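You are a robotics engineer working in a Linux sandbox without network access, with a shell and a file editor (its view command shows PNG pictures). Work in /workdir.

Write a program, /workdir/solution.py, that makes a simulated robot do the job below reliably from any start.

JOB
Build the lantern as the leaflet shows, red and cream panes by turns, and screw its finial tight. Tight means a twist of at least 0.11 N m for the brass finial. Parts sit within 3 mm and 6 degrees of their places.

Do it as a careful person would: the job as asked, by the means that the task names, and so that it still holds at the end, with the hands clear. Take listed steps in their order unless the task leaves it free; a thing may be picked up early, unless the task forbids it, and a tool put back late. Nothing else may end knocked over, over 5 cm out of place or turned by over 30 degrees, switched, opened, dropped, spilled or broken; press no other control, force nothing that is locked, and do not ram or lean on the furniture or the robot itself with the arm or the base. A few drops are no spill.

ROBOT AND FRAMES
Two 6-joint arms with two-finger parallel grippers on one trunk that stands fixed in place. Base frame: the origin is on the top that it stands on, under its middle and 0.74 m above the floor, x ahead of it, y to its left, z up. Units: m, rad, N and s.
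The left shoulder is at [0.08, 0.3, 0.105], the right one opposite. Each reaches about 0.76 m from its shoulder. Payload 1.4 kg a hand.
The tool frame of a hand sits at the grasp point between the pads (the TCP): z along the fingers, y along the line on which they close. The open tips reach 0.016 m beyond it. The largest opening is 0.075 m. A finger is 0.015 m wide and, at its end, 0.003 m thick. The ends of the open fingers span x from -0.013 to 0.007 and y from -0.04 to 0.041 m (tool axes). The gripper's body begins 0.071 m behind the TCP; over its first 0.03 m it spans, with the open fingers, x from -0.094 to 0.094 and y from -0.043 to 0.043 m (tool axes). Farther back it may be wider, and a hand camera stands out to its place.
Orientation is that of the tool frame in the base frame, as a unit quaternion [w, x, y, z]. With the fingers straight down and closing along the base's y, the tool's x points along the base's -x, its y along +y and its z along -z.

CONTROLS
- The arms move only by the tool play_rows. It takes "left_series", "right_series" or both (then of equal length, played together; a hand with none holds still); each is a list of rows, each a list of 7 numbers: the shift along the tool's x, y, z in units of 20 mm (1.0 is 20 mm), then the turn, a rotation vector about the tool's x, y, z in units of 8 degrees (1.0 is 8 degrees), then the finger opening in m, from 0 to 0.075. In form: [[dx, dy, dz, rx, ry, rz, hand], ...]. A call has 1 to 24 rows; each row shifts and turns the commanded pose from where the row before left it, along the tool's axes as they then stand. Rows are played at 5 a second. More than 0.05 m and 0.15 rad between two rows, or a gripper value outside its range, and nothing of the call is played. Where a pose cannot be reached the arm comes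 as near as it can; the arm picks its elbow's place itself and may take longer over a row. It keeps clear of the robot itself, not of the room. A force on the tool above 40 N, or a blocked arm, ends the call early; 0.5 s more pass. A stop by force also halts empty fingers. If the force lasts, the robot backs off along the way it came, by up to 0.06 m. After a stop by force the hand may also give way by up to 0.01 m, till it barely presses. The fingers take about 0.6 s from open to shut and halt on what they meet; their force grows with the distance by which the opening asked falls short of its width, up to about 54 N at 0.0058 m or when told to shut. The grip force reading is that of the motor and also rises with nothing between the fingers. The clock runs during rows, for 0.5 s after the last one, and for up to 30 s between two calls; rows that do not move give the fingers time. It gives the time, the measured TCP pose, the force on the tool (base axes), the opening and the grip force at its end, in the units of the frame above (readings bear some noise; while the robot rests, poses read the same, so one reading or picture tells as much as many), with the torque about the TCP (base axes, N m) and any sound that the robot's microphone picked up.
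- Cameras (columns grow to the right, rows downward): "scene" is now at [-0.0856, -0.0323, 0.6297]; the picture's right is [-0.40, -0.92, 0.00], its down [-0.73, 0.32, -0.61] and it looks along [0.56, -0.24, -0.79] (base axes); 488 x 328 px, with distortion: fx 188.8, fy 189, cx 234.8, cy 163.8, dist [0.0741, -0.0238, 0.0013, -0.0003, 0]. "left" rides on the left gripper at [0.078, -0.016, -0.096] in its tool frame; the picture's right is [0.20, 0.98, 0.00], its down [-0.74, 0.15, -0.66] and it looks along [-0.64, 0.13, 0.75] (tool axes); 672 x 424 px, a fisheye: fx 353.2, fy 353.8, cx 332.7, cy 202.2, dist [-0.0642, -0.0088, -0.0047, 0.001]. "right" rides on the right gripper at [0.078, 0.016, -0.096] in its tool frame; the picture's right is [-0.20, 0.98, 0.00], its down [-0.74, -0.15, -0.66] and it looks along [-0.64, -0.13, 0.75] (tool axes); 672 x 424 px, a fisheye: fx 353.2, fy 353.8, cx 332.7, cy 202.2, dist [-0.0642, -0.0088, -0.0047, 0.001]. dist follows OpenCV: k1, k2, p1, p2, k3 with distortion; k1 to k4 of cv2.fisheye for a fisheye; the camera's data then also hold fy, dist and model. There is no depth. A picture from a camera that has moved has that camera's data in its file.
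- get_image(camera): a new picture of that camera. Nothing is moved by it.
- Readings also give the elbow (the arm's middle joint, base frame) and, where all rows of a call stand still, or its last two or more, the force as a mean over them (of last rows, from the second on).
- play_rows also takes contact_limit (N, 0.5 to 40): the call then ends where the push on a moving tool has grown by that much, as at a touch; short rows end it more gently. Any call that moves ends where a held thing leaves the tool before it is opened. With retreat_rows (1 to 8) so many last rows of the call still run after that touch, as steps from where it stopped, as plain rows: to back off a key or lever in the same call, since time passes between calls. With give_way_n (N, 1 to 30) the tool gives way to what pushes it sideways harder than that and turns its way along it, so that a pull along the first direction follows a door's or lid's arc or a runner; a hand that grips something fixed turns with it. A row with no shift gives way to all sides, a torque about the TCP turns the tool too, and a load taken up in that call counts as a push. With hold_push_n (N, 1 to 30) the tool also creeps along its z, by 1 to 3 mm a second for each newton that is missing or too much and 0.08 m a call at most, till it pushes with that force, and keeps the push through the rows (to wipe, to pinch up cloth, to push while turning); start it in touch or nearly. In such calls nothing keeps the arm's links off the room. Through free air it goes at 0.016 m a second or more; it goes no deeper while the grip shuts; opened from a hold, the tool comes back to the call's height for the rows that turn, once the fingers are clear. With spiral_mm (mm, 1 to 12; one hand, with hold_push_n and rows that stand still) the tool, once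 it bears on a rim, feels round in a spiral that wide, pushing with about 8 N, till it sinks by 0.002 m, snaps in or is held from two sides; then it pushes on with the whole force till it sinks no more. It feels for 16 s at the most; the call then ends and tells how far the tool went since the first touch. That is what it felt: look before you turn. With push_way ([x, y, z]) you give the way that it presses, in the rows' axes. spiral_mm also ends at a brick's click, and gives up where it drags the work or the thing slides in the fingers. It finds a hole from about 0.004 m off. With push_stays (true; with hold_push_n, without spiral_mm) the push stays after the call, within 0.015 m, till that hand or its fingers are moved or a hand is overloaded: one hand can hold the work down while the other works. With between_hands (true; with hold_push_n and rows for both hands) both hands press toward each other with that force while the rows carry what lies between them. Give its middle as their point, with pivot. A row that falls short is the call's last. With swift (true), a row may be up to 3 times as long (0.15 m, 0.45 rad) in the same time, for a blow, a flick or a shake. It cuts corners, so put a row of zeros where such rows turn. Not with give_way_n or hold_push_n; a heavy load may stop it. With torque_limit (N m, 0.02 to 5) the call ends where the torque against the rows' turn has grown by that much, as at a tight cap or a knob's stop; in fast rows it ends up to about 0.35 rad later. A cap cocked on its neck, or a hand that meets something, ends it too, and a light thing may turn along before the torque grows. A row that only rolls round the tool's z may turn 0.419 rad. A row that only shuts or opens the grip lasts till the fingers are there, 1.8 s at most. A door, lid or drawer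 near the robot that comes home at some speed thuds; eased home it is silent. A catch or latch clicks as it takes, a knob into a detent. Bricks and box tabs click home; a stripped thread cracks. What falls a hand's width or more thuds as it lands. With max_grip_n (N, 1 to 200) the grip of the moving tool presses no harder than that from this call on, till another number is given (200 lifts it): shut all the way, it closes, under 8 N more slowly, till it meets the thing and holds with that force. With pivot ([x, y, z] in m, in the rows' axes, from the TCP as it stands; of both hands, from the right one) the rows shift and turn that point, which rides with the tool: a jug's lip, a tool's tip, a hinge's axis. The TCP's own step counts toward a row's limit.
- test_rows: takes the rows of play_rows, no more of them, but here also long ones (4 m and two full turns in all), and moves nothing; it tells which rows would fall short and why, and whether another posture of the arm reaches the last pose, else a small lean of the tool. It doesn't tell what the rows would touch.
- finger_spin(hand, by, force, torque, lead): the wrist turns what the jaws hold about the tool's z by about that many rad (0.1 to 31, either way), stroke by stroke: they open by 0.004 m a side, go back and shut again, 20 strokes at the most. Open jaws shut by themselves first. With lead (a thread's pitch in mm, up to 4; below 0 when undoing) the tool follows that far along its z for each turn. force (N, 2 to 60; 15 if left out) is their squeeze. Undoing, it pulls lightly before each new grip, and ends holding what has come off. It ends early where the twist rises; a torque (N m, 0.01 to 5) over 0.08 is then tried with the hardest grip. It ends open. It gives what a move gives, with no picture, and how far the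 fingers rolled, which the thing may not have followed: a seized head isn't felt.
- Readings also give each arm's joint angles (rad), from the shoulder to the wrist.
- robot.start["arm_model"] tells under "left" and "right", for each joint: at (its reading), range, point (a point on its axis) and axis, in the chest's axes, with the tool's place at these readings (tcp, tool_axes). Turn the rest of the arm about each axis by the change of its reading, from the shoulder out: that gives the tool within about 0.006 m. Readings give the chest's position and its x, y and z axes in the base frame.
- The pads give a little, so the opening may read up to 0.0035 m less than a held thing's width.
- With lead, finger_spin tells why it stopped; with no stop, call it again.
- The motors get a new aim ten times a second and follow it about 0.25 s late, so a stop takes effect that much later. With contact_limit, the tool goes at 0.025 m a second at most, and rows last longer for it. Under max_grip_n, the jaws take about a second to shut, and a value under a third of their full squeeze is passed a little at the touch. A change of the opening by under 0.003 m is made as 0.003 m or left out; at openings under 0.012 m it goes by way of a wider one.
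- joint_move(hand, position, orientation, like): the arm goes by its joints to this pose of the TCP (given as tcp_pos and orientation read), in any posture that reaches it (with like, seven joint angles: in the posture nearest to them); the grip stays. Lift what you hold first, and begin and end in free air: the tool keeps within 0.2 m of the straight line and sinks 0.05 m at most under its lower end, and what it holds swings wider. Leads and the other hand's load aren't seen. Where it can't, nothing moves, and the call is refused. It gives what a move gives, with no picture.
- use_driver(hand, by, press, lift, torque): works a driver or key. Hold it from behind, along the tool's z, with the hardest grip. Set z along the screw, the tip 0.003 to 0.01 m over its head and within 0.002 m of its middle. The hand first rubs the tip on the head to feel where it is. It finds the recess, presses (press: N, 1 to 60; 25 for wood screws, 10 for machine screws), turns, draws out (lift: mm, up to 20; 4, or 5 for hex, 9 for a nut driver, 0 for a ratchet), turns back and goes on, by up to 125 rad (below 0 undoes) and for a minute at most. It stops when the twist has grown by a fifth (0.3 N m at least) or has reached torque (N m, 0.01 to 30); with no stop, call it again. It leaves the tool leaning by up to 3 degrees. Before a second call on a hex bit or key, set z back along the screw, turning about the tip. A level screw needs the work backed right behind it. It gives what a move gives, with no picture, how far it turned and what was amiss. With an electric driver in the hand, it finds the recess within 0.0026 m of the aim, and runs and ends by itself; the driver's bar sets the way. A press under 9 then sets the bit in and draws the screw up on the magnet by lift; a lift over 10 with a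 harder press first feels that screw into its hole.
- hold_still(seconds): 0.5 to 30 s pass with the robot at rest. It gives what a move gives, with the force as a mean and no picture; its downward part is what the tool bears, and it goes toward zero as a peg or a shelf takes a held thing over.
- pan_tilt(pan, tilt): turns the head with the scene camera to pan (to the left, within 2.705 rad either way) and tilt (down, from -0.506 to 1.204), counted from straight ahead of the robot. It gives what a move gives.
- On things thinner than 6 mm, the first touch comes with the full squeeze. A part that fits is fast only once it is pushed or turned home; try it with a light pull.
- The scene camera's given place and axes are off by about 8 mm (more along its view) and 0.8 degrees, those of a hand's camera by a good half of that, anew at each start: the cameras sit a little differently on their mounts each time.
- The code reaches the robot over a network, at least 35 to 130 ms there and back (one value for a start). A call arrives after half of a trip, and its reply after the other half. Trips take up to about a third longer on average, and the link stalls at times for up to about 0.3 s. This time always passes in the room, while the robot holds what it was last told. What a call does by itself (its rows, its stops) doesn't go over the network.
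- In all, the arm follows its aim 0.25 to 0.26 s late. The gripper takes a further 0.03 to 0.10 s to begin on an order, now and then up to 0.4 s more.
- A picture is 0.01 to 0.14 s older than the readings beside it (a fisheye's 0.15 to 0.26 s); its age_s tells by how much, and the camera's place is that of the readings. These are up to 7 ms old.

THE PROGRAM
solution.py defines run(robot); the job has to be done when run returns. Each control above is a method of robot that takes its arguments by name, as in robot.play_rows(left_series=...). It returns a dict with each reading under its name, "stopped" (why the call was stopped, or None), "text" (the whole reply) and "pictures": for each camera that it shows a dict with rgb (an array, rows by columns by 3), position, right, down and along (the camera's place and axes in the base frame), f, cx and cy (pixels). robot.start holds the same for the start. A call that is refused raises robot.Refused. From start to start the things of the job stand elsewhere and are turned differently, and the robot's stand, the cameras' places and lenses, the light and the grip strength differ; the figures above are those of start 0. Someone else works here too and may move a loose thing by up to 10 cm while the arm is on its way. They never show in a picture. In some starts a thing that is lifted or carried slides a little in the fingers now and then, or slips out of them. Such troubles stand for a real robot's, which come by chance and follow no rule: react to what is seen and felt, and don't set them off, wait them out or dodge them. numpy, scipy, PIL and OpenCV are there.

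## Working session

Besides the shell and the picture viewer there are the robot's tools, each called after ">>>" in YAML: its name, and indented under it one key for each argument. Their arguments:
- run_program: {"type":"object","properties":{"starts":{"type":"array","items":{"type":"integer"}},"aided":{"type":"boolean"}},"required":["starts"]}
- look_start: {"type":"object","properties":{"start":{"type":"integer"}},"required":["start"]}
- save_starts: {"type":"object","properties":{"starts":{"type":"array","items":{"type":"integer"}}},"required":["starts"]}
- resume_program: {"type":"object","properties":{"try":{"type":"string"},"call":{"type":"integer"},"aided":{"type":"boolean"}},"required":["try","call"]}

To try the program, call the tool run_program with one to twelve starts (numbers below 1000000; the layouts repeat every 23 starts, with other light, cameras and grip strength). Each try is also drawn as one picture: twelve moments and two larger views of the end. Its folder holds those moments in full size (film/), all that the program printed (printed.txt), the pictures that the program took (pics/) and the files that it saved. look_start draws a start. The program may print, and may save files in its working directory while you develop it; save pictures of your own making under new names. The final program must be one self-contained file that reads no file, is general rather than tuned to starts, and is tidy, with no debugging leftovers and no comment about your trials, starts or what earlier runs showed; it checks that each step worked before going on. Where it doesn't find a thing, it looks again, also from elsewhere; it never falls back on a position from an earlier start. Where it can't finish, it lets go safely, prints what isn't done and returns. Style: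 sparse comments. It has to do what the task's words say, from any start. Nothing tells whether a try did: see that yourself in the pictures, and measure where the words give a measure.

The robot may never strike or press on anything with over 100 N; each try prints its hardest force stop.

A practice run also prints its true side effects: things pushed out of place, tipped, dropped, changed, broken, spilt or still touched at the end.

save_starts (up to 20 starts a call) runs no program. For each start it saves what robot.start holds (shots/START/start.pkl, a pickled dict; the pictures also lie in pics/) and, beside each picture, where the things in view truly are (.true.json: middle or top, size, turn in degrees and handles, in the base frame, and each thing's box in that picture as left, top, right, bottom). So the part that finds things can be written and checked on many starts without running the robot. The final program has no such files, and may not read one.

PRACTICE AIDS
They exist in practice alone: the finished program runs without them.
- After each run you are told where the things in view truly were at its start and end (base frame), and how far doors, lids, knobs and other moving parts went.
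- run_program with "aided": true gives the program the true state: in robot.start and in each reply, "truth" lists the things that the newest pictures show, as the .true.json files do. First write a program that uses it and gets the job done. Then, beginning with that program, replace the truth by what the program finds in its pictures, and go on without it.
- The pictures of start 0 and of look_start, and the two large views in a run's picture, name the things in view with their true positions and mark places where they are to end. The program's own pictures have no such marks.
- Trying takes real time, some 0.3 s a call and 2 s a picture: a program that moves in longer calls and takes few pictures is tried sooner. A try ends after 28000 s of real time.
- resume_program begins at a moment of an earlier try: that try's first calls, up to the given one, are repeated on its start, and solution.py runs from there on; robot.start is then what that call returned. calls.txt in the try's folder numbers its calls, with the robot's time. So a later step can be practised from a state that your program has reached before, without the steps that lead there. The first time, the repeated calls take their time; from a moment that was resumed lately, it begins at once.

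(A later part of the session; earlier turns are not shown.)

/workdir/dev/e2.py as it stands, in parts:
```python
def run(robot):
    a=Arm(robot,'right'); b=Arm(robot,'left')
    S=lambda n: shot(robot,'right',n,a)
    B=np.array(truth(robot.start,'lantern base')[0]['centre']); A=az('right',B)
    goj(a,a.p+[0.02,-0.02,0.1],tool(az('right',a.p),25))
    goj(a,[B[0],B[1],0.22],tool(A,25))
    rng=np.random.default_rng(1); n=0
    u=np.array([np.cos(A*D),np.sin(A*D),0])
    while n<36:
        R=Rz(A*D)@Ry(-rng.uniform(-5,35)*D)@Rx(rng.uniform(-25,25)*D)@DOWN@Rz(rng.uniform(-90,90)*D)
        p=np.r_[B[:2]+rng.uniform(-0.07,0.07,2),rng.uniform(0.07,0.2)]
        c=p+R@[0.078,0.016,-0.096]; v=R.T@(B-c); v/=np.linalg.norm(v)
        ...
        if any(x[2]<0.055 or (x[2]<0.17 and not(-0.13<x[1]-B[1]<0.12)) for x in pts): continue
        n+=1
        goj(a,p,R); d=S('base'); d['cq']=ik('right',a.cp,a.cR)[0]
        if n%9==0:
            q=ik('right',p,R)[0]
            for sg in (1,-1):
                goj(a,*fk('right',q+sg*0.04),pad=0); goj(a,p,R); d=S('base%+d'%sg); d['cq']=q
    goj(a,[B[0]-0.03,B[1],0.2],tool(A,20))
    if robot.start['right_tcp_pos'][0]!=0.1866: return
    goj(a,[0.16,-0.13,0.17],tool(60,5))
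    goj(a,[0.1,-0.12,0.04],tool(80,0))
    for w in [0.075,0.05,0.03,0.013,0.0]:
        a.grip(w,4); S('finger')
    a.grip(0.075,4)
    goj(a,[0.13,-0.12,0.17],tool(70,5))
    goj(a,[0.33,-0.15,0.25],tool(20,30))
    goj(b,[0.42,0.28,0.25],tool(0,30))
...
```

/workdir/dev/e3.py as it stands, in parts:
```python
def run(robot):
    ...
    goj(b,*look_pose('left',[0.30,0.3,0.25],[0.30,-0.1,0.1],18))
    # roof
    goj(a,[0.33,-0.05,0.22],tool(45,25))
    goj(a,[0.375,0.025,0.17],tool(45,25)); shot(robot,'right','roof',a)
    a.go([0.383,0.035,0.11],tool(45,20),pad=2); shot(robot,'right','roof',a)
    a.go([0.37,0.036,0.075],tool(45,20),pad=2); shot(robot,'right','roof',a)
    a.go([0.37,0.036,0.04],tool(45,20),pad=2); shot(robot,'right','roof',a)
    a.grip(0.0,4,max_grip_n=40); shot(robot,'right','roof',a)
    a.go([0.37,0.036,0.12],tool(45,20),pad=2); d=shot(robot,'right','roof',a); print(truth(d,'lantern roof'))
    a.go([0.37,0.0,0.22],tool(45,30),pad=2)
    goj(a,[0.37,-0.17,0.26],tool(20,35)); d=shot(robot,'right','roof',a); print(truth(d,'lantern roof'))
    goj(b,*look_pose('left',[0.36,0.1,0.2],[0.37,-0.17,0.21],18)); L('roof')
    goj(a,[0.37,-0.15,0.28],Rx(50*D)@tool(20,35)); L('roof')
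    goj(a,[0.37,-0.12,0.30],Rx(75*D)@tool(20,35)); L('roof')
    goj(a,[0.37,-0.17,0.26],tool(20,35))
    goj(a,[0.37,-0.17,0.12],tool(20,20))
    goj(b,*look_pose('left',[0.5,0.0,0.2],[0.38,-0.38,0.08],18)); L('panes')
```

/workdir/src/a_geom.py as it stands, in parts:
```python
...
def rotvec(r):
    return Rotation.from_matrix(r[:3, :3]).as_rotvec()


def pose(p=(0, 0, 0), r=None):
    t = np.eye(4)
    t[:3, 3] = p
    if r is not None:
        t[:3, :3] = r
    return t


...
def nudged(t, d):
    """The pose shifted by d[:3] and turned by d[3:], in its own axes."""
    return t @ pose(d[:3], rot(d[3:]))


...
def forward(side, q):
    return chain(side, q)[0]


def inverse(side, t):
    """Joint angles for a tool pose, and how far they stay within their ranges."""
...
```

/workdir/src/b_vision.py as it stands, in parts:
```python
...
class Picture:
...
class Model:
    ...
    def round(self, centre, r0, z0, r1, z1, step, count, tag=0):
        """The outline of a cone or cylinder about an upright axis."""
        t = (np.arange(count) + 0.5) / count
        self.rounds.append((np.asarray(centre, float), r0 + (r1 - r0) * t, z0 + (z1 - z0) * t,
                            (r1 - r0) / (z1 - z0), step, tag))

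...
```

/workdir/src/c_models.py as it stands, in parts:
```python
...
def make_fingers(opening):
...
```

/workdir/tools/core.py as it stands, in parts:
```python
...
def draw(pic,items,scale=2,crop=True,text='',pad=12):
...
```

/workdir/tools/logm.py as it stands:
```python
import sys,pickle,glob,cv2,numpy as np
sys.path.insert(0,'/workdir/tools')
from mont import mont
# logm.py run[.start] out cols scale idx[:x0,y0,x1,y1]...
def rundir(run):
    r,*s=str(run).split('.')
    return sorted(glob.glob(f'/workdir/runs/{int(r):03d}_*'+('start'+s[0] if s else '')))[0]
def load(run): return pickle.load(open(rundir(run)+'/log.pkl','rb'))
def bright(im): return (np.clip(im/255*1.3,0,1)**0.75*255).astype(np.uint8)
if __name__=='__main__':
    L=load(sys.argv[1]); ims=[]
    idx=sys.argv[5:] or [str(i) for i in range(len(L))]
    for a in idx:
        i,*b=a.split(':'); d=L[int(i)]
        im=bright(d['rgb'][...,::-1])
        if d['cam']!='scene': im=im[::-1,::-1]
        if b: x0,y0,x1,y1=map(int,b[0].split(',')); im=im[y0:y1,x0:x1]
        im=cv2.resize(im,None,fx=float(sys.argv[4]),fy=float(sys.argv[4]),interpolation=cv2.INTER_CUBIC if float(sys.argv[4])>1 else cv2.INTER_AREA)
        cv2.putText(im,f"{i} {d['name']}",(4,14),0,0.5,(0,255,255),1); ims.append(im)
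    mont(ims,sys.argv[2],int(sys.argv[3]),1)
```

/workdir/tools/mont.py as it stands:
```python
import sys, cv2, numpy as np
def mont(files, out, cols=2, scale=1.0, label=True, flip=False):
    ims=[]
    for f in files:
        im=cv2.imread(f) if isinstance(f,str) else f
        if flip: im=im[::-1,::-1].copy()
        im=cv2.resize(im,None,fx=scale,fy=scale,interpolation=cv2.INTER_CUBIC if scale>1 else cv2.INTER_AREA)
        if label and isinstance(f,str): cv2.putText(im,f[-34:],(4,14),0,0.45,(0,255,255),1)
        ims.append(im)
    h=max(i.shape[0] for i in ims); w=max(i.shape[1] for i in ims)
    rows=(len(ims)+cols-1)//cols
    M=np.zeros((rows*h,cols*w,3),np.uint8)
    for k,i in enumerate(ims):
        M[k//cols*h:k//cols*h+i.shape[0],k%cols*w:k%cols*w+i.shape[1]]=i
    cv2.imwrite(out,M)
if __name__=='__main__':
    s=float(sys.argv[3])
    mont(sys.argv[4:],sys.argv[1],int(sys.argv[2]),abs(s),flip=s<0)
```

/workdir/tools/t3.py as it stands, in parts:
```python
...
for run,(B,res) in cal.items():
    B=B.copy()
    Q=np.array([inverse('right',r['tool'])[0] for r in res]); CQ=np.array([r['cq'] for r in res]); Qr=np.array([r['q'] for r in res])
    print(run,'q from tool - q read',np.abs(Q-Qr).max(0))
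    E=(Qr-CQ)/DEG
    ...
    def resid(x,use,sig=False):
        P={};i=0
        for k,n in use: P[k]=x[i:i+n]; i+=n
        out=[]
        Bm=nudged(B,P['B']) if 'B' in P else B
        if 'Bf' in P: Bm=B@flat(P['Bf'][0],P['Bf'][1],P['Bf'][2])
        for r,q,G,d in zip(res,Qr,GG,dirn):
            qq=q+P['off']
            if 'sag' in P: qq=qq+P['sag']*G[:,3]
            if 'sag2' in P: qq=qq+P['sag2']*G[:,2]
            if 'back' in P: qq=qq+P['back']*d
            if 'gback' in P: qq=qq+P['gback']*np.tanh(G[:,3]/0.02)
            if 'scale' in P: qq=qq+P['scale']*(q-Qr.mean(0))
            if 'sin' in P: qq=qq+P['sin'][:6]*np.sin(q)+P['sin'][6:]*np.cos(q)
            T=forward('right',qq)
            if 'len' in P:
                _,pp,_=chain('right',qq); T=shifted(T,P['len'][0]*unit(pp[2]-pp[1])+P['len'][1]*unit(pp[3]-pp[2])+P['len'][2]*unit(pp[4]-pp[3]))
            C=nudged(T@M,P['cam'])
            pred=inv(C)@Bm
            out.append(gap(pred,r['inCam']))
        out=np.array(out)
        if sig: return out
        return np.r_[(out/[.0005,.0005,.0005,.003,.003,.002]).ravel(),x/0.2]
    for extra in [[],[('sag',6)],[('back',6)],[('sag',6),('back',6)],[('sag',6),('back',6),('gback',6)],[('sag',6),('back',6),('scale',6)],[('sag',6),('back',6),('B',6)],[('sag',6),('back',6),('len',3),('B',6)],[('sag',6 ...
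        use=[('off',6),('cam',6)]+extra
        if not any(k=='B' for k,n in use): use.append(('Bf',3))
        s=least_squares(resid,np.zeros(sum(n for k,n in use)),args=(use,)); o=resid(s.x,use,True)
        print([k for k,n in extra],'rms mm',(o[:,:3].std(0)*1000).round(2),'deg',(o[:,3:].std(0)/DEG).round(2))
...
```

```bash
cd /workdir/tools; python3 - <<'E'
s=open('t3.py').read()
s=s.replace("    B=B.copy()\n","    B=B.copy()\n    if res[-1]['cq'] is None: res[-1]['cq']=res[-2]['cq']\n")
s=s.replace("            if 'len' in P:","            if 'poff' in P: T[:3,3]=forward('right',qq+P['poff'])[:3,3]\n            if 'wrot' in P: T[:3,:3]=rot(P['wrot'])@T[:3,:3]\n            if 'len' in P:")
a=s.index("    for extra in"); b=s.index("\n",a)
s=s[:a]+"    sb=[('sag',6),('back',6)]\n    for extra in [[],sb+[('B',6)],sb+[('Bf',3)],sb,sb+[('poff',6)],sb+[('poff',6),('B',6)],sb+[('wrot',3)],sb+[('wrot',3),('B',6)]]:"+s[b:]
s=s.replace("        if not any(k=='B' for k,n in use): use.append(('Bf',3))\n","")
open('t3.py','w').write(s)
E
python3 t3.py
```

```text
6.0 q from tool - q read [0.0024 0.002  0.0046 0.0024 0.0024 0.0029]
 joint 0 err deg: const,dir,grav [-0.12 -0.3   0.  ] res 0.23 range -0.82 0.65
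 joint 1 err deg: const,dir,grav [ 0.56 -0.87 -1.95] res 0.26 range -1.37 1.56
 joint 2 err deg: const,dir,grav [ 0.46 -1.09 -0.26] res 0.31 range -1.16 2.16
 joint 3 err deg: const,dir,grav [-0.23 -0.79  2.09] res 0.31 range -1.54 1.11
 joint 4 err deg: const,dir,grav [-0.04 -0.69  4.  ] res 0.23 range -1.3 1.16
 joint 5 err deg: const,dir,grav [-0.1  -0.91 -5.63] res 0.23 range -1.33 1.24
mount [ 0.0777  0.0161 -0.0963] [0.0003 0.0006 0.0002]
[] rms mm [1.68 1.77 2.69] deg [0.24 0.25 0.21]
      off [-0.41  1.99 -1.9   2.63  0.34 -1.75]
      cam [-11.25  -2.62  -5.37   0.25   0.79  -1.52]
['sag', 'back', 'B'] rms mm [0.54 0.49 0.26] deg [0.09 0.11 0.1 ]
      off [ 0.12 -0.77  0.85  3.12  0.18 -1.35]
      cam [-10.08  -0.97  -7.98   0.13   0.52  -1.25]
      sag [ 0.    1.8  -2.55  4.97  2.97 -0.9 ]
      back [-0.16 -0.08 -0.03 -0.07 -0.06 -0.14]
      B [14.68  1.44  3.63 -0.25 -0.28 -0.21]
['sag', 'back', 'Bf'] rms mm [0.65 0.48 0.36] deg [0.11 0.13 0.11]
      off [ 0.1  -0.75  0.99  2.54  0.43 -1.42]
      cam [-10.03  -2.29  -6.51   0.19   0.54  -1.33]
      sag [-0.    1.66 -1.58  5.16  3.89 -1.85]
      back [-0.16 -0.08 -0.04 -0.06 -0.07 -0.15]
      Bf [13.   2.3 -2.7]
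['sag', 'back'] rms mm [0.89 1.19 0.58] deg [0.25 0.21 0.12]
      off [-0.52  3.99 -5.82  3.47  0.27 -1.8 ]
      cam [-10.71  -4.59  -4.76   0.1    0.75  -1.63]
      sag [ 0.   -5.35 10.64 -4.98  0.16 -4.96]
      back [-0.18 -0.05 -0.05 -0.07 -0.08 -0.17]
['sag', 'back', 'poff'] rms mm [0.76 1.25 0.46] deg [0.14 0.16 0.11]
      off [-0.01  0.47 -1.37  0.88  0.43  0.92]
      cam [-20.13  -4.5   -3.03   0.11   2.27  -3.25]
      sag [-0.    0.4  10.94 -5.14  1.6  -2.53]
      back [-0.17 -0.07 -0.04 -0.07 -0.07 -0.17]
      poff [-0.6  -0.39 -2.23  0.02 -0.34  4.96]
['sag', 'back', 'poff', 'B'] rms mm [0.54 0.48 0.26] deg [0.09 0.11 0.1 ]
      off [ 0.12  0.09  0.95  2.    0.23 -2.35]
      cam [-6.44 -1.71 -8.19  0.14 -0.12 -0.49]
      sag [ 0.    2.09 -2.04  4.62  3.09 -0.73]
      back [-0.16 -0.08 -0.03 -0.07 -0.06 -0.14]
      poff [ 0.05 -1.   -0.14  0.91 -0.13 -2.02]
      B [14.5   0.99  3.17 -0.19 -0.31 -0.21]
['sag', 'back', 'wrot'] rms mm [0.83 1.32 0.51] deg [0.17 0.2  0.11]
      off [-0.62  3.08 -5.24  2.79  0.08  7.68]
      cam [-31.09  -0.87  -1.71   0.04   6.69  -8.44]
      sag [-0.   -3.96 10.85 -5.69 -1.24 -5.16]
      back [-0.17 -0.06 -0.05 -0.07 -0.08 -0.15]
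      wrot [-0.5   0.48  0.49]
['sag', 'back', 'wrot', 'B'] rms mm [0.54 0.48 0.26] deg [0.09 0.11 0.1 ]
      off [ 0.14 -0.79  0.81  3.07  0.15 -1.87]
      cam [-8.96 -1.18 -8.03  0.13  0.18 -0.86]
      sag [ 0.    1.96 -2.29  4.75  2.82 -0.79]
      back [-0.16 -0.08 -0.03 -0.07 -0.06 -0.13]
      wrot [-0.18  0.01 -0.04]
      B [14.63  1.53  3.26 -0.11 -0.28 -0.23]
6.3 q from tool - q read [0.0026 0.0029 0.0031 0.0031 0.0023 0.0023]
 joint 0 err deg: const,dir,grav [ 0.06 -0.29  0.  ] res 0.23 range -0.48 1.16
 joint 1 err deg: const,dir,grav [ 0.66 -0.8  -1.72] res 0.27 range -1.02 1.7
 joint 2 err deg: const,dir,grav [-0.02 -0.99  0.05] res 0.33 range -1.64 1.71
 joint 3 err deg: const,dir,grav [-0.08 -0.85  0.31] res 0.37 range -1.72 1.66
 joint 4 err deg: const,dir,grav [-0.03 -0.65  3.54] res 0.24 range -1.24 1.21
 joint 5 err deg: const,dir,grav [-0.02 -0.9   6.99] res 0.23 range -1.4 1.7
mount [ 0.0782  0.0166 -0.0964] [0.0004 0.0003 0.0002]
[] rms mm [1.34 1.19 1.64] deg [0.22 0.27 0.27]
      off [-0.13  0.92 -0.62  1.22  0.61 -0.13]
      cam [-0.69  2.7  -6.92  0.37 -0.01 -0.17]
['sag', 'back', 'B'] rms mm [0.4  0.54 0.25] deg [0.1  0.09 0.12]
      off [-0.1  -0.44  0.69  1.72  0.47 -0.14]
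      cam [-0.44  2.64 -7.52  0.37 -0.01 -0.19]
      sag [ 0.    1.66 -1.71  4.92  3.79 -0.19]
      back [-0.18 -0.07  0.01 -0.07 -0.13 -0.23]
      B [-2.48  8.09 -0.3   0.48  0.02  0.08]
['sag', 'back', 'Bf'] rms mm [0.42 0.57 0.27] deg [0.1  0.12 0.12]
      off [-0.12 -0.79  0.81  1.44  0.6  -0.19]
      cam [-0.41  2.2  -6.99  0.38  0.01 -0.24]
      sag [-0.    1.51 -1.39  5.07  3.09 -1.32]
      back [-0.18 -0.07  0.01 -0.06 -0.14 -0.24]
      Bf [-2.7  6.6  2.1]
['sag', 'back'] rms mm [0.81 0.57 0.42] deg [0.16 0.11 0.12]
      off [-0.19  1.74 -2.97  2.    0.61 -0.17]
      cam [-0.44  0.36 -5.42  0.31 -0.   -0.23]
      sag [-0.   -2.44  5.49 -1.43  1.17 -2.96]
      back [-0.21 -0.05  0.01 -0.07 -0.16 -0.25]
['sag', 'back', 'poff'] rms mm [0.77 0.58 0.37] deg [0.12 0.11 0.12]
      off [-0.44  0.24 -0.75  0.65  0.59  2.07]
      cam [-9.43  0.88 -4.48  0.32  1.65 -2.09]
      sag [ 0.    0.07  5.4  -0.84  1.37 -2.34]
      back [-0.2  -0.06  0.01 -0.06 -0.17 -0.25]
      poff [ 0.31 -0.2  -1.19  0.21  0.09  4.77]
['sag', 'back', 'poff', 'B'] rms mm [0.41 0.53 0.25] deg [0.1  0.09 0.12]
      off [-0.11  0.15  0.62  1.21  0.49  0.34]
      cam [-2.29  2.82 -7.34  0.36  0.33 -0.57]
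      sag [-0.    1.43 -1.65  4.79  3.57 -0.33]
      back [-0.18 -0.07  0.01 -0.07 -0.14 -0.23]
      poff [ 0.15 -0.49 -0.01  0.58 -0.03  0.99]
      B [-1.88  8.26 -0.18  0.44  0.02  0.08]
['sag', 'back', 'wrot'] rms mm [0.75 0.6  0.41] deg [0.15 0.12 0.12]
      off [-0.17  1.99 -3.11  2.14  0.55 -1.33]
      cam [ 1.6   0.3  -5.51  0.32 -0.63  0.52]
      sag [ 0.   -2.9   5.52 -1.36  1.23 -2.7 ]
      back [-0.21 -0.05  0.01 -0.07 -0.17 -0.25]
      wrot [-0.   -0.16 -0.23]
['sag', 'back', 'wrot', 'B'] rms mm [0.41 0.53 0.24] deg [0.1  0.09 0.12]
      off [-0.04 -0.39  0.54  1.87  0.47  0.12]
      cam [-1.04  2.72 -7.54  0.36  0.18 -0.4 ]
      sag [ 0.    1.29 -1.66  4.74  3.52 -0.35]
      back [-0.18 -0.07  0.01 -0.07 -0.14 -0.23]
      wrot [ 0.02 -0.15 -0.15]
      B [-2.18  7.82  0.64  0.29 -0.02  0.01]
```

```bash
cd /workdir/tools; cat > t4.py <<'E'
from core import *
cal=pickle.load(open('/workdir/view/cal.pkl','rb'))
for run,(B,res) in cal.items():
    d=np.array([gap(forward('right',r['q']),r['tool']) for r in res]); print('FK(q)->tool mean',d.mean(0)*1000,'std',d.std(0)*1000)
    for nm,f in (('tool',lambda r:r['tool']),('fk',lambda r:forward('right',r['q']))):
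        ms=[inv(f(r))@r['read'] for r in res]; d=np.array([gap(ms[0],m) for m in ms]); M=nudged(ms[0],d.mean(0))
        print(nm,'mount',M[:3,3],rotvec(M),'std',d.std(0)*1000)
    print(M)
    E=np.array([inverse('right',r['read']@inv(M))[0]-r['q'] for r in res]); print(E.mean(0)*1000,E.std(0)*1000)
    print(np.round(E[:12]*1000,1)); print(np.round(np.array([r['q']-r['cq'] for r in res[:12]])*1000,1))
import glob
for f in sorted(glob.glob('/workdir/shots/*/start.pkl')):
    s=pickle.load(open(f,'rb'))
    for side in ('right','left'):
        q=np.array(s[side+'_joint angles'])[[0,1,3,4,5,6]]; M=inv(forward(side,q))@Picture(s['pictures'][side]).read
        print(f.split('/')[-2],side,M[:3,3]*1000,rotvec(M)/DEG,np.round(forward(side,q)[:3,3]-s[side+'_tcp_pos'],4)*1000,s['pictures'][side]['f'],s['pictures'][side]['cx'], s['chest position'])
E
python3 t4.py
```

```text
FK(q)->tool mean [-0.0299  0.0438 -0.0368  0.0212  0.0821 -0.1748] std [0.2625 0.1885 0.2185 0.9415 1.05   1.1165]
tool mount [ 0.0777  0.0161 -0.0963] [-0.5154 -0.6316  1.6898] std [0.6162 0.3062 0.2401 1.2091 1.0116 0.897 ]
fk mount [ 0.0777  0.0161 -0.0963] [-0.5154 -0.6315  1.6896] std [0.665  0.32   0.2693 1.336  0.9908 1.0859]
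[[-0.2023 -0.7388 -0.6429  0.0777]
 [ 0.9793 -0.1531 -0.1322  0.0161]
 [-0.0007 -0.6563  0.7545 -0.0963]
 [ 0.      0.      0.      1.    ]]
[-0.3758  1.5231 -2.1601  0.579  -0.6669 -0.5141] [1.8343 1.3391 1.3472 1.2893 1.1063 2.1898]
[[ 0.1  1.2  0.2 -2.5  0.9  1.3]
 [-0.9  0.1 -1.3 -0.5 -0.5 -2.4]
 [ 3.4  2.  -2.5  0.7  1.5  2.9]
 [ 2.4  1.7 -1.7  3.3 -1.   0.7]
 [-2.3  1.8 -1.9  1.2  0.3 -2.8]
 [-0.2  1.8 -1.8  0.3 -1.1  1.9]
 [-2.5  2.9 -3.9  1.9 -0.6 -2.5]
 [-0.1  2.4 -3.2  0.9  1.   1.2]
 [-2.   0.5 -1.3 -0.7 -1.8 -2.8]
 [-3.8  0.3 -0.5 -1.3 -3.4 -3.4]
 [-5.5  0.8 -0.9 -1.3 -4.3 -3.5]
 [-3.4  1.4 -0.8  1.6 -3.5 -3.2]]
[[ -8.1  27.2 -16.7  13.4 -13.9 -19.2]
 [  1.7  20.2 -19.6 -11.2 -20.1  12.7]
 [  0.9 -10.4 -17.3  16.9  12.3 -20.3]
 [ -2.8 -21.4  24.  -13.9  16.6  10.4]
 [ -6.3 -20.6  29.2 -20.  -16.7  19.4]
 [ 11.3  17.8 -10.5  13.7  18.6 -11.4]
 [ -8.  -17.8  22.9 -15.5 -18.1  13. ]
 [ -5.3 -16.3  19.   10.6 -14.8 -17.2]
 [ -9.3  15.9 -11.3   9.6  10.5  14.2]
 [ -4.3  12.9  21.7  12.6   7.5   3.2]
 [-14.3 -15.1  -4.3 -22.4 -18.5 -20.8]
 [  3.   -8.1  19.8 -15.7  18.9  12.9]]
FK(q)->tool mean [-0.0527  0.0069 -0.0502 -0.0011  0.0337  0.2964] std [0.2115 0.2062 0.1862 1.0337 1.1155 1.1453]
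tool mount [ 0.0782  0.0166 -0.0964] [-0.5157 -0.6323  1.6892] std [0.3201 0.3293 0.3011 1.1141 0.8536 1.0044]
fk mount [ 0.0781  0.0167 -0.0964] [-0.5156 -0.6324  1.6895] std [0.3373 0.3783 0.3156 0.9357 0.8388 0.9824]
[[-0.2024 -0.7383 -0.6433  0.0781]
 [ 0.9793 -0.1529 -0.1327  0.0167]
 [-0.0004 -0.6569  0.754  -0.0964]
 [ 0.      0.      0.      1.    ]]
[ 1.0525  0.253  -0.372  -0.4049  0.1324  0.9637] [0.9532 1.1721 1.6932 1.106  0.7734 1.25  ]
[[ 0.4  0.2  0.2 -1.7 -0.5  1.4]
 [-0.2  0.9 -0.5 -0.1 -0.8  0.4]
 [ 1.2 -0.4  2.1 -1.7  0.3  2.2]
 [ 1.3 -0.9  0.8  0.5 -1.8  0.2]
 [ 0.6  1.5 -3.8  0.7  1.7 -1.1]
 [ 1.   1.  -1.2 -2.5  0.2  1.1]
 [ 1.   1.5 -2.   0.3  1.3  0.3]
 [ 2.2 -0.8  0.4  0.3  0.8  3.2]
 [ 1.3  0.7 -1.  -0.   1.3 -0.3]
 [ 0.3  3.8 -3.  -1.9  0.8  2.1]
 [ 1.1  1.8 -2.4 -0.7  0.9  0.8]
 [ 1.6  1.1 -0.9 -0.7  0.2  2.3]]
[[ -0.2   9.9 -19.1  29.  -10.3 -13.8]
 [  4.1  17.6 -21.2 -13.2 -17.2  12.7]
 [  3.6  -9.1 -19.2  21.4  13.8 -20.3]
 [  3.  -11.4  23.4 -19.9  14.9  17.4]
 [ -5.2  -8.3  11.9  -9.4 -18.   18.1]
 [ 10.2  11.8 -12.9  19.   19.5 -15.5]
 [ -5.  -16.7  16.8 -12.1 -15.   14.1]
 [ -3.7 -17.7  18.5  11.8 -15.4 -16.9]
 [ -2.6  16.5 -20.6  19.3  12.9  17. ]
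 [  1.4  22.5  14.4   9.3  10.9   8. ]
 [  9.4  -4.5  -7.6 -25.7  -3.1  -4. ]
 [ 20.3  -9.1  24.7 -30.   19.7  29.6]]
0 right [ 77.8751  16.6742 -96.4973] [-29.4777 -36.1734  96.87  ] [ 0.2 -0.1  0. ] 353.2 332.7 [0.0001, 0.0002, 0.105]
0 left [ 78.1644 -16.3127 -95.9165] [-34.3243 -27.8068  74.6716] [ 0.1 -0.2  0.5] 353.2 332.7 [0.0001, 0.0002, 0.105]
11 right [ 77.8458  15.8642 -96.6198] [-29.5018 -36.1244  96.8343] [ 0.  -0.3  0.1] 353.2 332.7 [-0.0, -0.0001, 0.1052]
11 left [ 78.6277 -16.4553 -96.5047] [-34.2983 -27.952   74.6801] [-0.   0.2 -0.2] 353.2 332.7 [-0.0, -0.0001, 0.1052]
14 right [ 77.6452  16.5311 -96.0286] [-29.4745 -36.2986  96.9543] [0.4 0.2 0.5] 353.2 332.7 [0.0, -0.0, 0.105]
14 left [ 78.1596 -16.4428 -96.2782] [-34.2673 -27.961   74.7298] [0.2 0.1 0.2] 353.2 332.7 [0.0, -0.0, 0.105]
15 right [ 79.078   16.0574 -96.753 ] [-29.7238 -36.4157  96.895 ] [ 0.  -0.5 -0.4] 353.2 332.7 [0.0, 0.0, 0.105]
15 left [ 78.4192 -16.4177 -96.6972] [-34.4535 -28.1463  74.7956] [-0.2  0.3 -0.4] 353.2 332.7 [0.0, 0.0, 0.105]
16 right [ 77.6512  16.5772 -96.4543] [-29.6244 -36.2549  96.7706] [ 0.3 -0.  -0. ] 353.2 332.7 [-0.0, -0.0001, 0.1049]
16 left [ 78.1324 -16.5873 -96.3436] [-34.4291 -27.9074  74.6248] [-0.   0.   0.5] 353.2 332.7 [-0.0, -0.0001, 0.1049]
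17 right [ 79.016   16.3259 -96.6045] [-29.5864 -36.1691  96.8648] [-0.1 -0.1 -0.3] 353.2 332.7 [-0.0001, -0.0001, 0.1052]
17 left [ 78.3602 -16.416  -96.5582] [-34.3258 -27.8796  74.7428] [0.3 0.6 0.1] 353.2 332.7 [-0.0001, -0.0001, 0.1052]
2 right [ 78.0297  15.921  -96.5937] [-29.2563 -36.1858  96.7628] [0.1 0.1 0.3] 353.2 332.7 [0.0001, 0.0002, 0.105]
2 left [ 77.9173 -16.309  -96.0233] [-34.2711 -27.9371  74.5247] [-0.2 -0.1 -0.1] 353.2 332.7 [0.0001, 0.0002, 0.105]
24 right [ 78.3844  16.5909 -96.2782] [-29.5608 -36.0351  96.808 ] [ 0.  -0.2  0.5] 353.2 332.7 [0.0001, 0.0, 0.1049]
24 left [ 77.9535 -16.283  -96.2291] [-34.3071 -27.9231  74.6873] [0.3 0.2 0.1] 353.2 332.7 [0.0001, 0.0, 0.1049]
27 right [ 78.2415  16.8662 -96.3023] [-29.4745 -36.3123  96.8888] [0.1 0.4 0. ] 353.2 332.7 [-0.0001, 0.0, 0.105]
27 left [ 77.8987 -16.7654 -96.6002] [-34.3994 -28.0573  74.7161] [-0.   0.6 -0.3] 353.2 332.7 [-0.0001, 0.0, 0.105]
3 right [ 77.7064  16.644  -96.6544] [-29.5652 -36.2566  96.6425] [-0.4  0.1 -0.1] 353.2 332.7 [-0.0, -0.0001, 0.105]
3 left [ 78.1186 -16.3829 -96.5513] [-34.4132 -27.9473  74.6666] [ 0.1 -0.1  0. ] 353.2 332.7 [-0.0, -0.0001, 0.105]
5 right [ 78.2354  15.7871 -96.7212] [-29.4687 -36.3057  96.823 ] [-0.5  0.2 -0.3] 353.2 332.7 [0.0001, -0.0, 0.105]
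5 left [ 78.4157 -16.492  -96.3909] [-34.3482 -27.8856  74.7807] [ 0.3  0.5 -0.1] 353.2 332.7 [0.0001, -0.0, 0.105]
7 right [ 78.7192  16.7303 -96.2586] [-29.5272 -36.2938  96.8667] [0.4 0.1 0.3] 353.2 332.7 [0.0, -0.0002, 0.1052]
7 left [ 77.7468 -16.1547 -96.0704] [-34.3066 -28.0814  74.7173] [-0.4  0.4  0.3] 353.2 332.7 [0.0, -0.0002, 0.1052]
8 right [ 78.9514  15.9691 -96.4501] [-29.5482 -36.2646  96.9792] [ 0.3 -0.1  0.2] 353.2 332.7 [0.0002, -0.0, 0.1051]
8 left [ 78.2849 -15.9957 -96.1343] [-34.4493 -28.0175  74.7347] [-0.3 -0.2 -0. ] 353.2 332.7 [0.0002, -0.0, 0.1051]
```

```bash
cd /workdir/tools; cat > t4.py <<'E'
from core import *
cal=pickle.load(open('/workdir/view/cal.pkl','rb'))
for run,(B,res) in cal.items():
    A=np.vstack([np.c_[r['tool'][:3,:3],np.eye(3)] for r in res]); b=np.concatenate([r['read'][:3,3]-r['tool'][:3,3] for r in res])
    x=np.linalg.lstsq(A,b,rcond=None)[0]; print(x*1000,(b-A@x).reshape(-1,3).std(0)*1000)
    A=np.vstack([np.c_[forward('right',r['q'])[:3,:3],np.eye(3)] for r in res]); b=np.concatenate([r['read'][:3,3]-forward('right',r['q'])[:3,3] for r in res])
    x=np.linalg.lstsq(A,b,rcond=None)[0]; print(x*1000,(b-A@x).reshape(-1,3).std(0)*1000)
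    print(np.round((b-A@x).reshape(-1,3)*1000,1)[:16].T)
    L=[d for d in load(run) if d['name'].startswith('base')]; print({k:v for k,v in L[3].items() if k not in('rgb','truth')})
E
python3 t4.py; sed -n 1,30p ../runs/006_start0/calls.txt | cut -c1-200
```

```text
[ 78.306   16.2014 -96.5171   0.9051   0.1901   0.0402] [0.2066 0.1788 0.1563]
[ 78.2904  16.2141 -96.3548   0.8744   0.2127   0.2559] [0.2332 0.2118 0.1953]
[[ 0.1  0.1 -0.2 -0.6  0.2  0.1  0.1  0.3 -0.1 -0.1  0.  -0.4 -0.1  0.1 -0.3 -0.2]
 [ 0.2 -0.1  0.3  0.1 -0.3  0.1 -0.1 -0.2  0.3  0.  -0.3 -0.1  0.2  0.1  0.1  0.1]
 [-0.4  0.2  0.   0.1 -0.2  0.1 -0.3 -0.2  0.2 -0.1 -0.1 -0.3  0.  -0.   0.1 -0.1]]
{'position': array([ 0.263 , -0.1819,  0.2057]), 'right': array([0.4354, 0.7995, 0.4136]), 'down': array([ 0.5454, -0.5998,  0.5854]), 'along': array([ 0.7163, -0.0294, -0.6973]), 'f': 353.2, 'cx': 332.7, 'cy': 202.2, 'fy': 353.8, 'dist': array([-0.0642, -0.0088, -0.0047,  0.001 ]), 'model': 'fisheye', 'age_s': 0.174, 'name': 'base', 'cam': 'right', 'p': array([ 0.3505, -0.1839,  0.1166]), 'R': array([[-0.951 ,  0.2481,  0.1847],
       [ 0.3012,  0.8789,  0.37  ],
       [-0.0706,  0.4075, -0.9105]]), 'q': array([0.134, 0.058, 1.855, 0.977, 1.222, 0.471]), 'g': 0.0749, 'cq': array([0.1368, 0.0794, 1.831 , 0.9909, 1.2054, 0.4606])}
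[ 78.2695  16.2446 -96.4853   0.061    0.6005  -0.0014] [0.1631 0.2137 0.1946]
[ 78.2318  16.2411 -96.4807   0.0728   0.6458   0.0705] [0.2052 0.2341 0.1753]
[[ 0.1 -0.1  0.  -0.3  0.3  0.5 -0.1 -0.1 -0.2  0.2 -0.  -0.3  0.6 -0.1 -0.2 -0.1]
 [ 0.2 -0.1 -0.  -0.  -0.1  0.3 -0.1  0.4 -0.2  0.1  0.  -0.  -0.2  0.1 -0.1  0.3]
 [-0.1 -0.2 -0.2  0.3  0.2  0.1  0.1 -0.1  0.  -0.   0.2 -0.1 -0.3  0.2  0.   0.1]]
{'position': array([ 0.24  , -0.1901,  0.2038]), 'right': array([0.4404, 0.7964, 0.4142]), 'down': array([ 0.5444, -0.6039,  0.5822]), 'along': array([ 0.7139, -0.031 , -0.6996]), 'f': 353.2, 'cx': 332.7, 'cy': 202.2, 'fy': 353.8, 'dist': array([-0.0642, -0.0088, -0.0047,  0.001 ]), 'model': 'fisheye', 'age_s': 0.21, 'name': 'base', 'cam': 'right', 'p': array([ 0.3276, -0.1929,  0.1145]), 'R': array([[-0.9498,  0.2543,  0.1822],
       [ 0.306 ,  0.8765,  0.3717],
       [-0.0651,  0.4088, -0.9103]]), 'q': array([ 0.113, -0.026,  1.951,  0.977,  1.215,  0.454]), 'g': 0.075, 'cq': array([ 0.11  , -0.0146,  1.9276,  0.9969,  1.2001,  0.4366])}
1 2.8 s play_rows
2 6.8 s play_rows
3 8.4 s play_rows
4 8.5 s get_image
5 10.3 s play_rows
6 10.4 s get_image
7 13.7 s play_rows
8 13.8 s get_image
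9 15.4 s play_rows
10 15.5 s get_image
11 19.0 s play_rows
12 19.1 s get_image
13 22.1 s play_rows
14 22.2 s get_image
15 25.9 s play_rows
16 26.0 s get_image
17 30.0 s play_rows
18 30.1 s get_image
19 34.2 s play_rows
20 34.3 s get_image
21 35.4 s play_rows
22 36.6 s play_rows
23 36.7 s get_image
24 37.6 s play_rows
25 38.8 s play_rows
26 38.9 s get_image
27 40.8 s play_rows
28 40.9 s get_image
29 43.9 s play_rows
30 44.0 s get_image
```

```bash
cd /workdir/tools; cat > t5.py <<'E'
from core import *
ims=[]
for n in [0,2,3,5,7,8,11,14,15,16,17,24,27]:
    s=pickle.load(open(f'/workdir/shots/{n}/start.pkl','rb')); im=bright(s['pictures']['scene']['rgb'][...,::-1]).copy(); cv2.putText(im,str(n),(4,14),0,0.5,(0,255,255),1); ims.append(im)
mont(ims,'/workdir/view/a.png',4,1)
import json
for n in [0,2,3,5,7,8,11,14,15,16,17,24,27]:
    T={}
    for f in glob.glob(f'/workdir/shots/{n}/pics/*.true.json'):
        j=json.load(open(f)); j=j if isinstance(j,list) else j.get('things',j)
        for t in j:
            if t['name'] in('lantern base','lantern roof','electric candle','brass finial'): T[t['name'].split()[-1]]=(t['centre'][:2],t['yaw'])
    s=pickle.load(open(f'/workdir/shots/{n}/start.pkl','rb'))
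    print(n,T,s['right_tcp_pos'])
E
python3 t5.py
```

```text
0 {'base': ([0.372, -0.174], 179.0), 'candle': ([0.133, -0.448], -54.0), 'roof': ([0.37, 0.024], -95.0), 'finial': ([0.34, -0.464], -85.0)} [0.1866, -0.6301, 0.1281]
2 {'base': ([0.409, -0.203], 83.0), 'candle': ([0.261, -0.203], -155.0), 'roof': ([0.399, 0.027], -99.0), 'finial': ([0.412, -0.493], -87.0)} [0.3972, -0.2934, 0.1242]
3 {'base': ([0.348, -0.185], 87.0), 'candle': ([0.206, -0.153], 88.0), 'roof': ([0.378, 0.026], -91.0), 'finial': ([0.383, -0.504], -41.0)} [0.1861, -0.6238, 0.116]
5 {'base': ([0.269, -0.208], 74.0), 'candle': ([0.419, -0.281], -138.0), 'roof': ([0.406, 0.029], -86.0), 'finial': ([0.396, -0.481], -38.0)} [0.188, -0.6257, 0.1287]
7 {'base': ([0.36, -0.206], 23.0), 'candle': ([0.148, -0.435], 3.0), 'roof': ([0.365, 0.031], -92.0), 'finial': ([0.277, -0.491], -167.0)} [0.1867, -0.6293, 0.1285]
8 {'base': ([0.386, -0.192], 71.0), 'candle': ([0.177, -0.303], 80.0), 'roof': ([0.414, 0.037], 11.0), 'finial': ([0.237, -0.494], -103.0)} [0.1883, -0.626, 0.1294]
11 {'base': ([0.232, -0.317], -105.0), 'candle': ([0.437, -0.59], -99.0), 'roof': ([0.401, -0.091], -87.0), 'finial': ([0.241, -0.577], 46.0)} [0.1889, -0.623, 0.1161]
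14 {'base': ([0.279, -0.198], 160.0), 'candle': ([0.438, -0.482], -75.0), 'roof': ([0.394, 0.023], -91.0), 'finial': ([0.276, -0.492], -149.0)} [0.1871, -0.6302, 0.1283]
15 {'base': ([0.258, -0.394], -179.0), 'candle': ([0.075, -0.446], -174.0), 'roof': ([0.354, -0.147], 56.0), 'finial': ([0.382, -0.618], -72.0)} [0.397, -0.2936, 0.1221]
16 {'base': ([0.395, -0.203], -14.0), 'candle': ([0.263, -0.476], 34.0), 'roof': ([0.392, 0.031], -88.0), 'finial': ([0.41, -0.501], -60.0)} [0.1641, -0.5419, 0.13]
17 {'base': ([0.249, -0.163], 31.0), 'candle': ([0.462, -0.433], 30.0), 'roof': ([0.398, 0.068], -92.0), 'finial': ([0.337, -0.423], 57.0)} [0.1893, -0.6235, 0.1138]
24 {'base': ([0.351, -0.182], -92.0), 'candle': ([0.135, -0.446], 58.0), 'roof': ([0.379, 0.028], -86.0), 'finial': ([0.432, -0.474], -171.0)} [0.187, -0.6304, 0.1288]
27 {'base': ([0.397, -0.191], -82.0), 'candle': ([0.177, -0.232], 150.0), 'roof': ([0.409, 0.035], -171.0), 'finial': ([0.366, -0.474], -16.0)} [0.1873, -0.6246, 0.1239]
```

View /workdir/view/a.png

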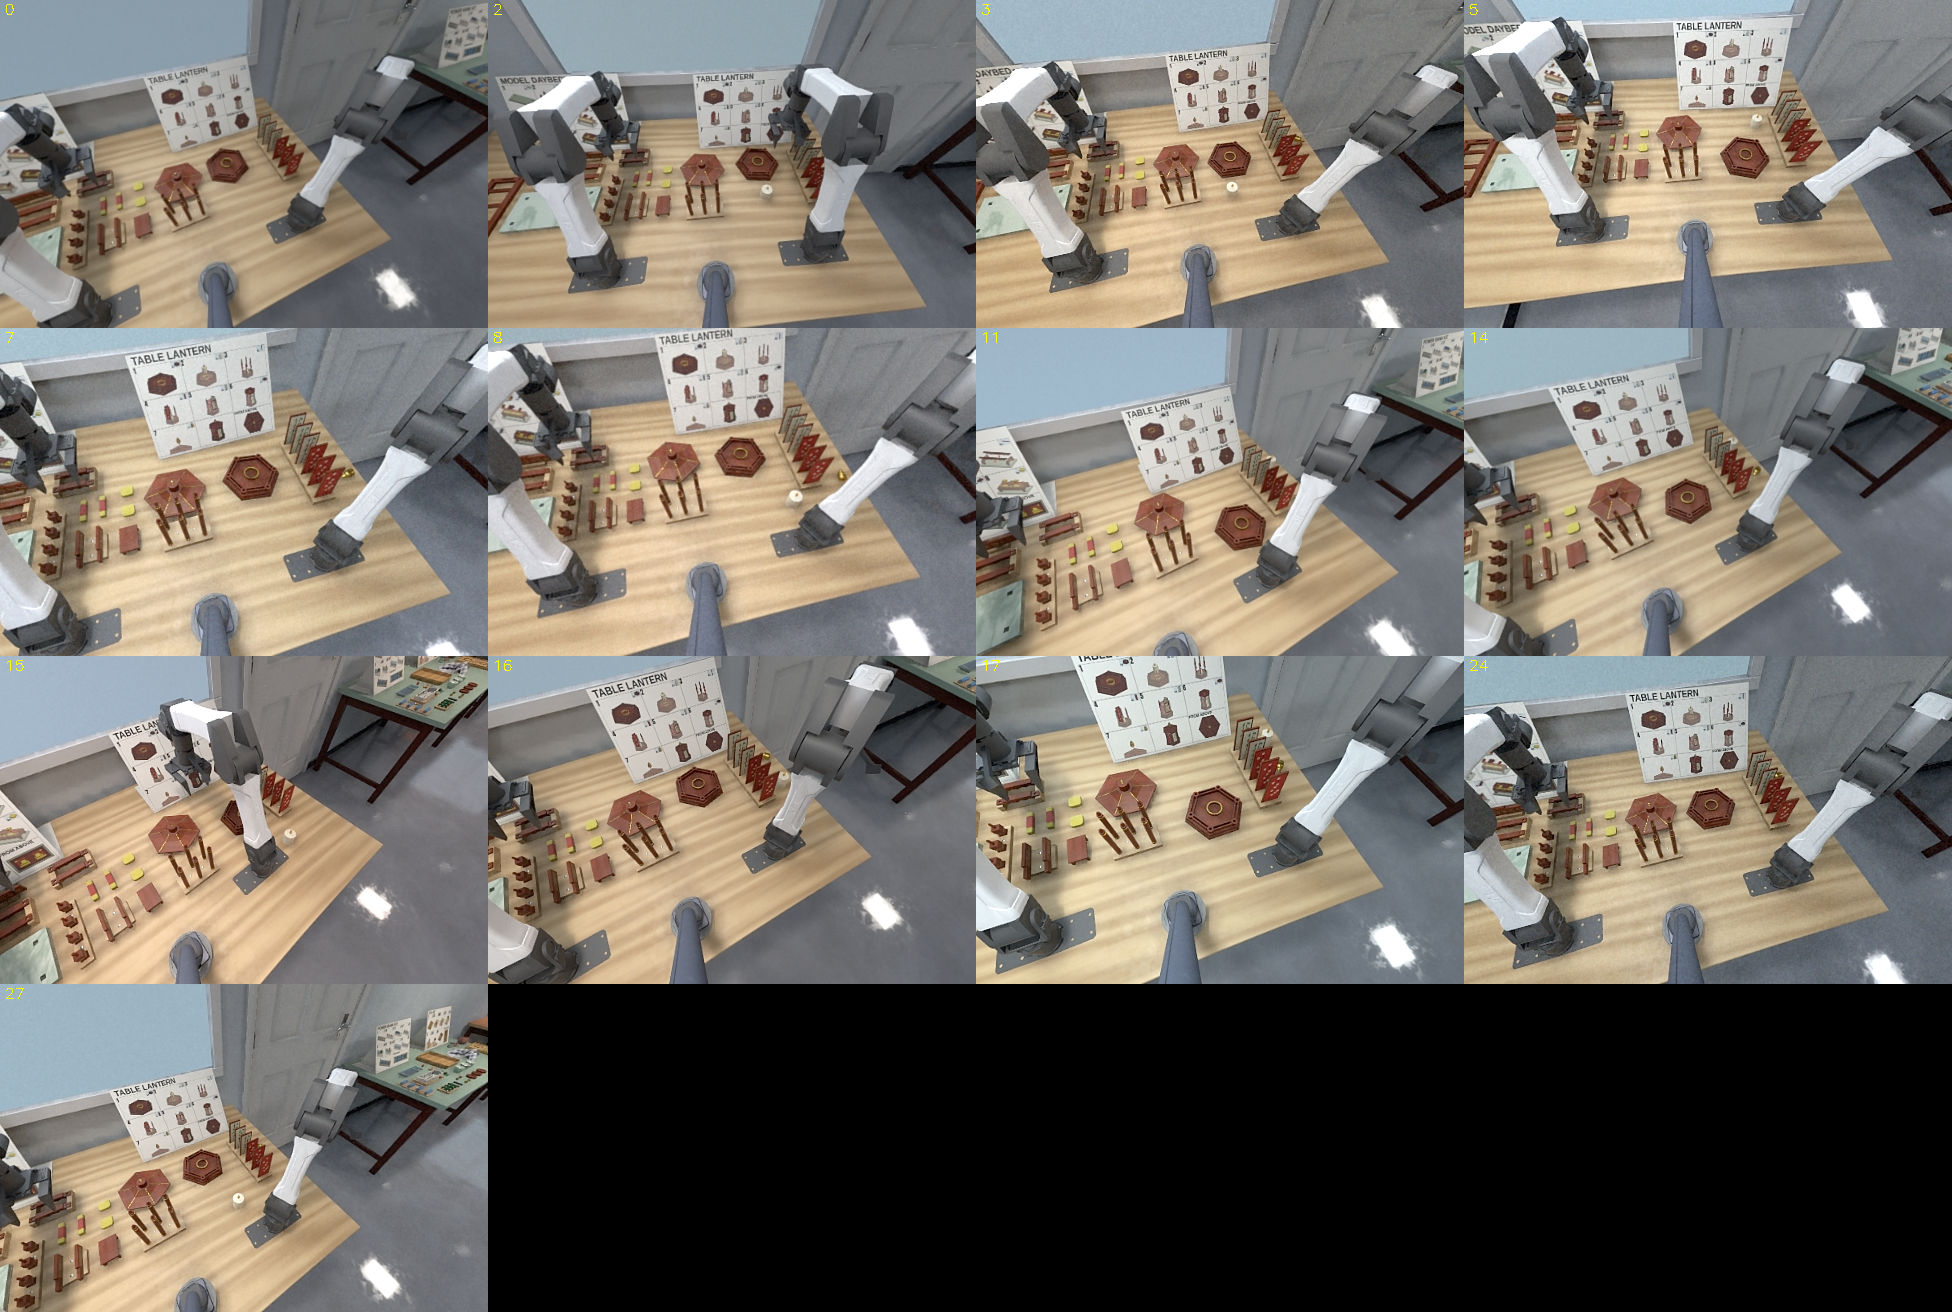

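```bash
cd /workdir/tools; cat > t6.py <<'E'
from core import *
M0=pose((.07827,.01622,-.09647),rot([-0.5155,-0.632,1.6894]))
L=load('6.0'); ims=[]
for i in (44,45,46,47,48):
    d=L[i]; pic=Picture(d); pic.pose=nudged(M0,np.r_[np.array([-8,-1.5,-8])*MM,np.array([.15,.2,-.9])*DEG])
    m=make_fingers(d['g']); f=fit(pic,m,np.eye(4),[.004,.004,.004,.01,.01,.01],(14,10,8,6,4,3,2,2))
    print(d['g'],gap(M0,inv(f.pose)@pic.pose)/[MM,MM,MM,DEG,DEG,DEG],f.match)
    ims.append(draw(pic,[f],2,crop=False)[60:680,180:1100])
mont([ims[0],ims[1],ims[3],ims[4]],'/workdir/view/a.png',2,1)
E
python3 t6.py
```

```text
0.0749 [-9.0006 -4.1065 -6.2221 -0.2935  0.181  -0.5991] 0.881578947368421
0.0499 [-8.7956 -4.5347 -6.2579 -0.4631  0.1236 -0.5553] 0.868421052631579
0.0299 [-8.4393 -4.8295 -6.2241 -0.5678 -0.0304 -0.4848] 0.881578947368421
0.013 [-9.2862 -4.9853 -7.9614 -0.7209  0.2993 -0.6844] 0.8552631578947368
0.0 [ -9.6029  -4.0893 -15.8079   0.494    0.1777  -0.9023] 0.5
```

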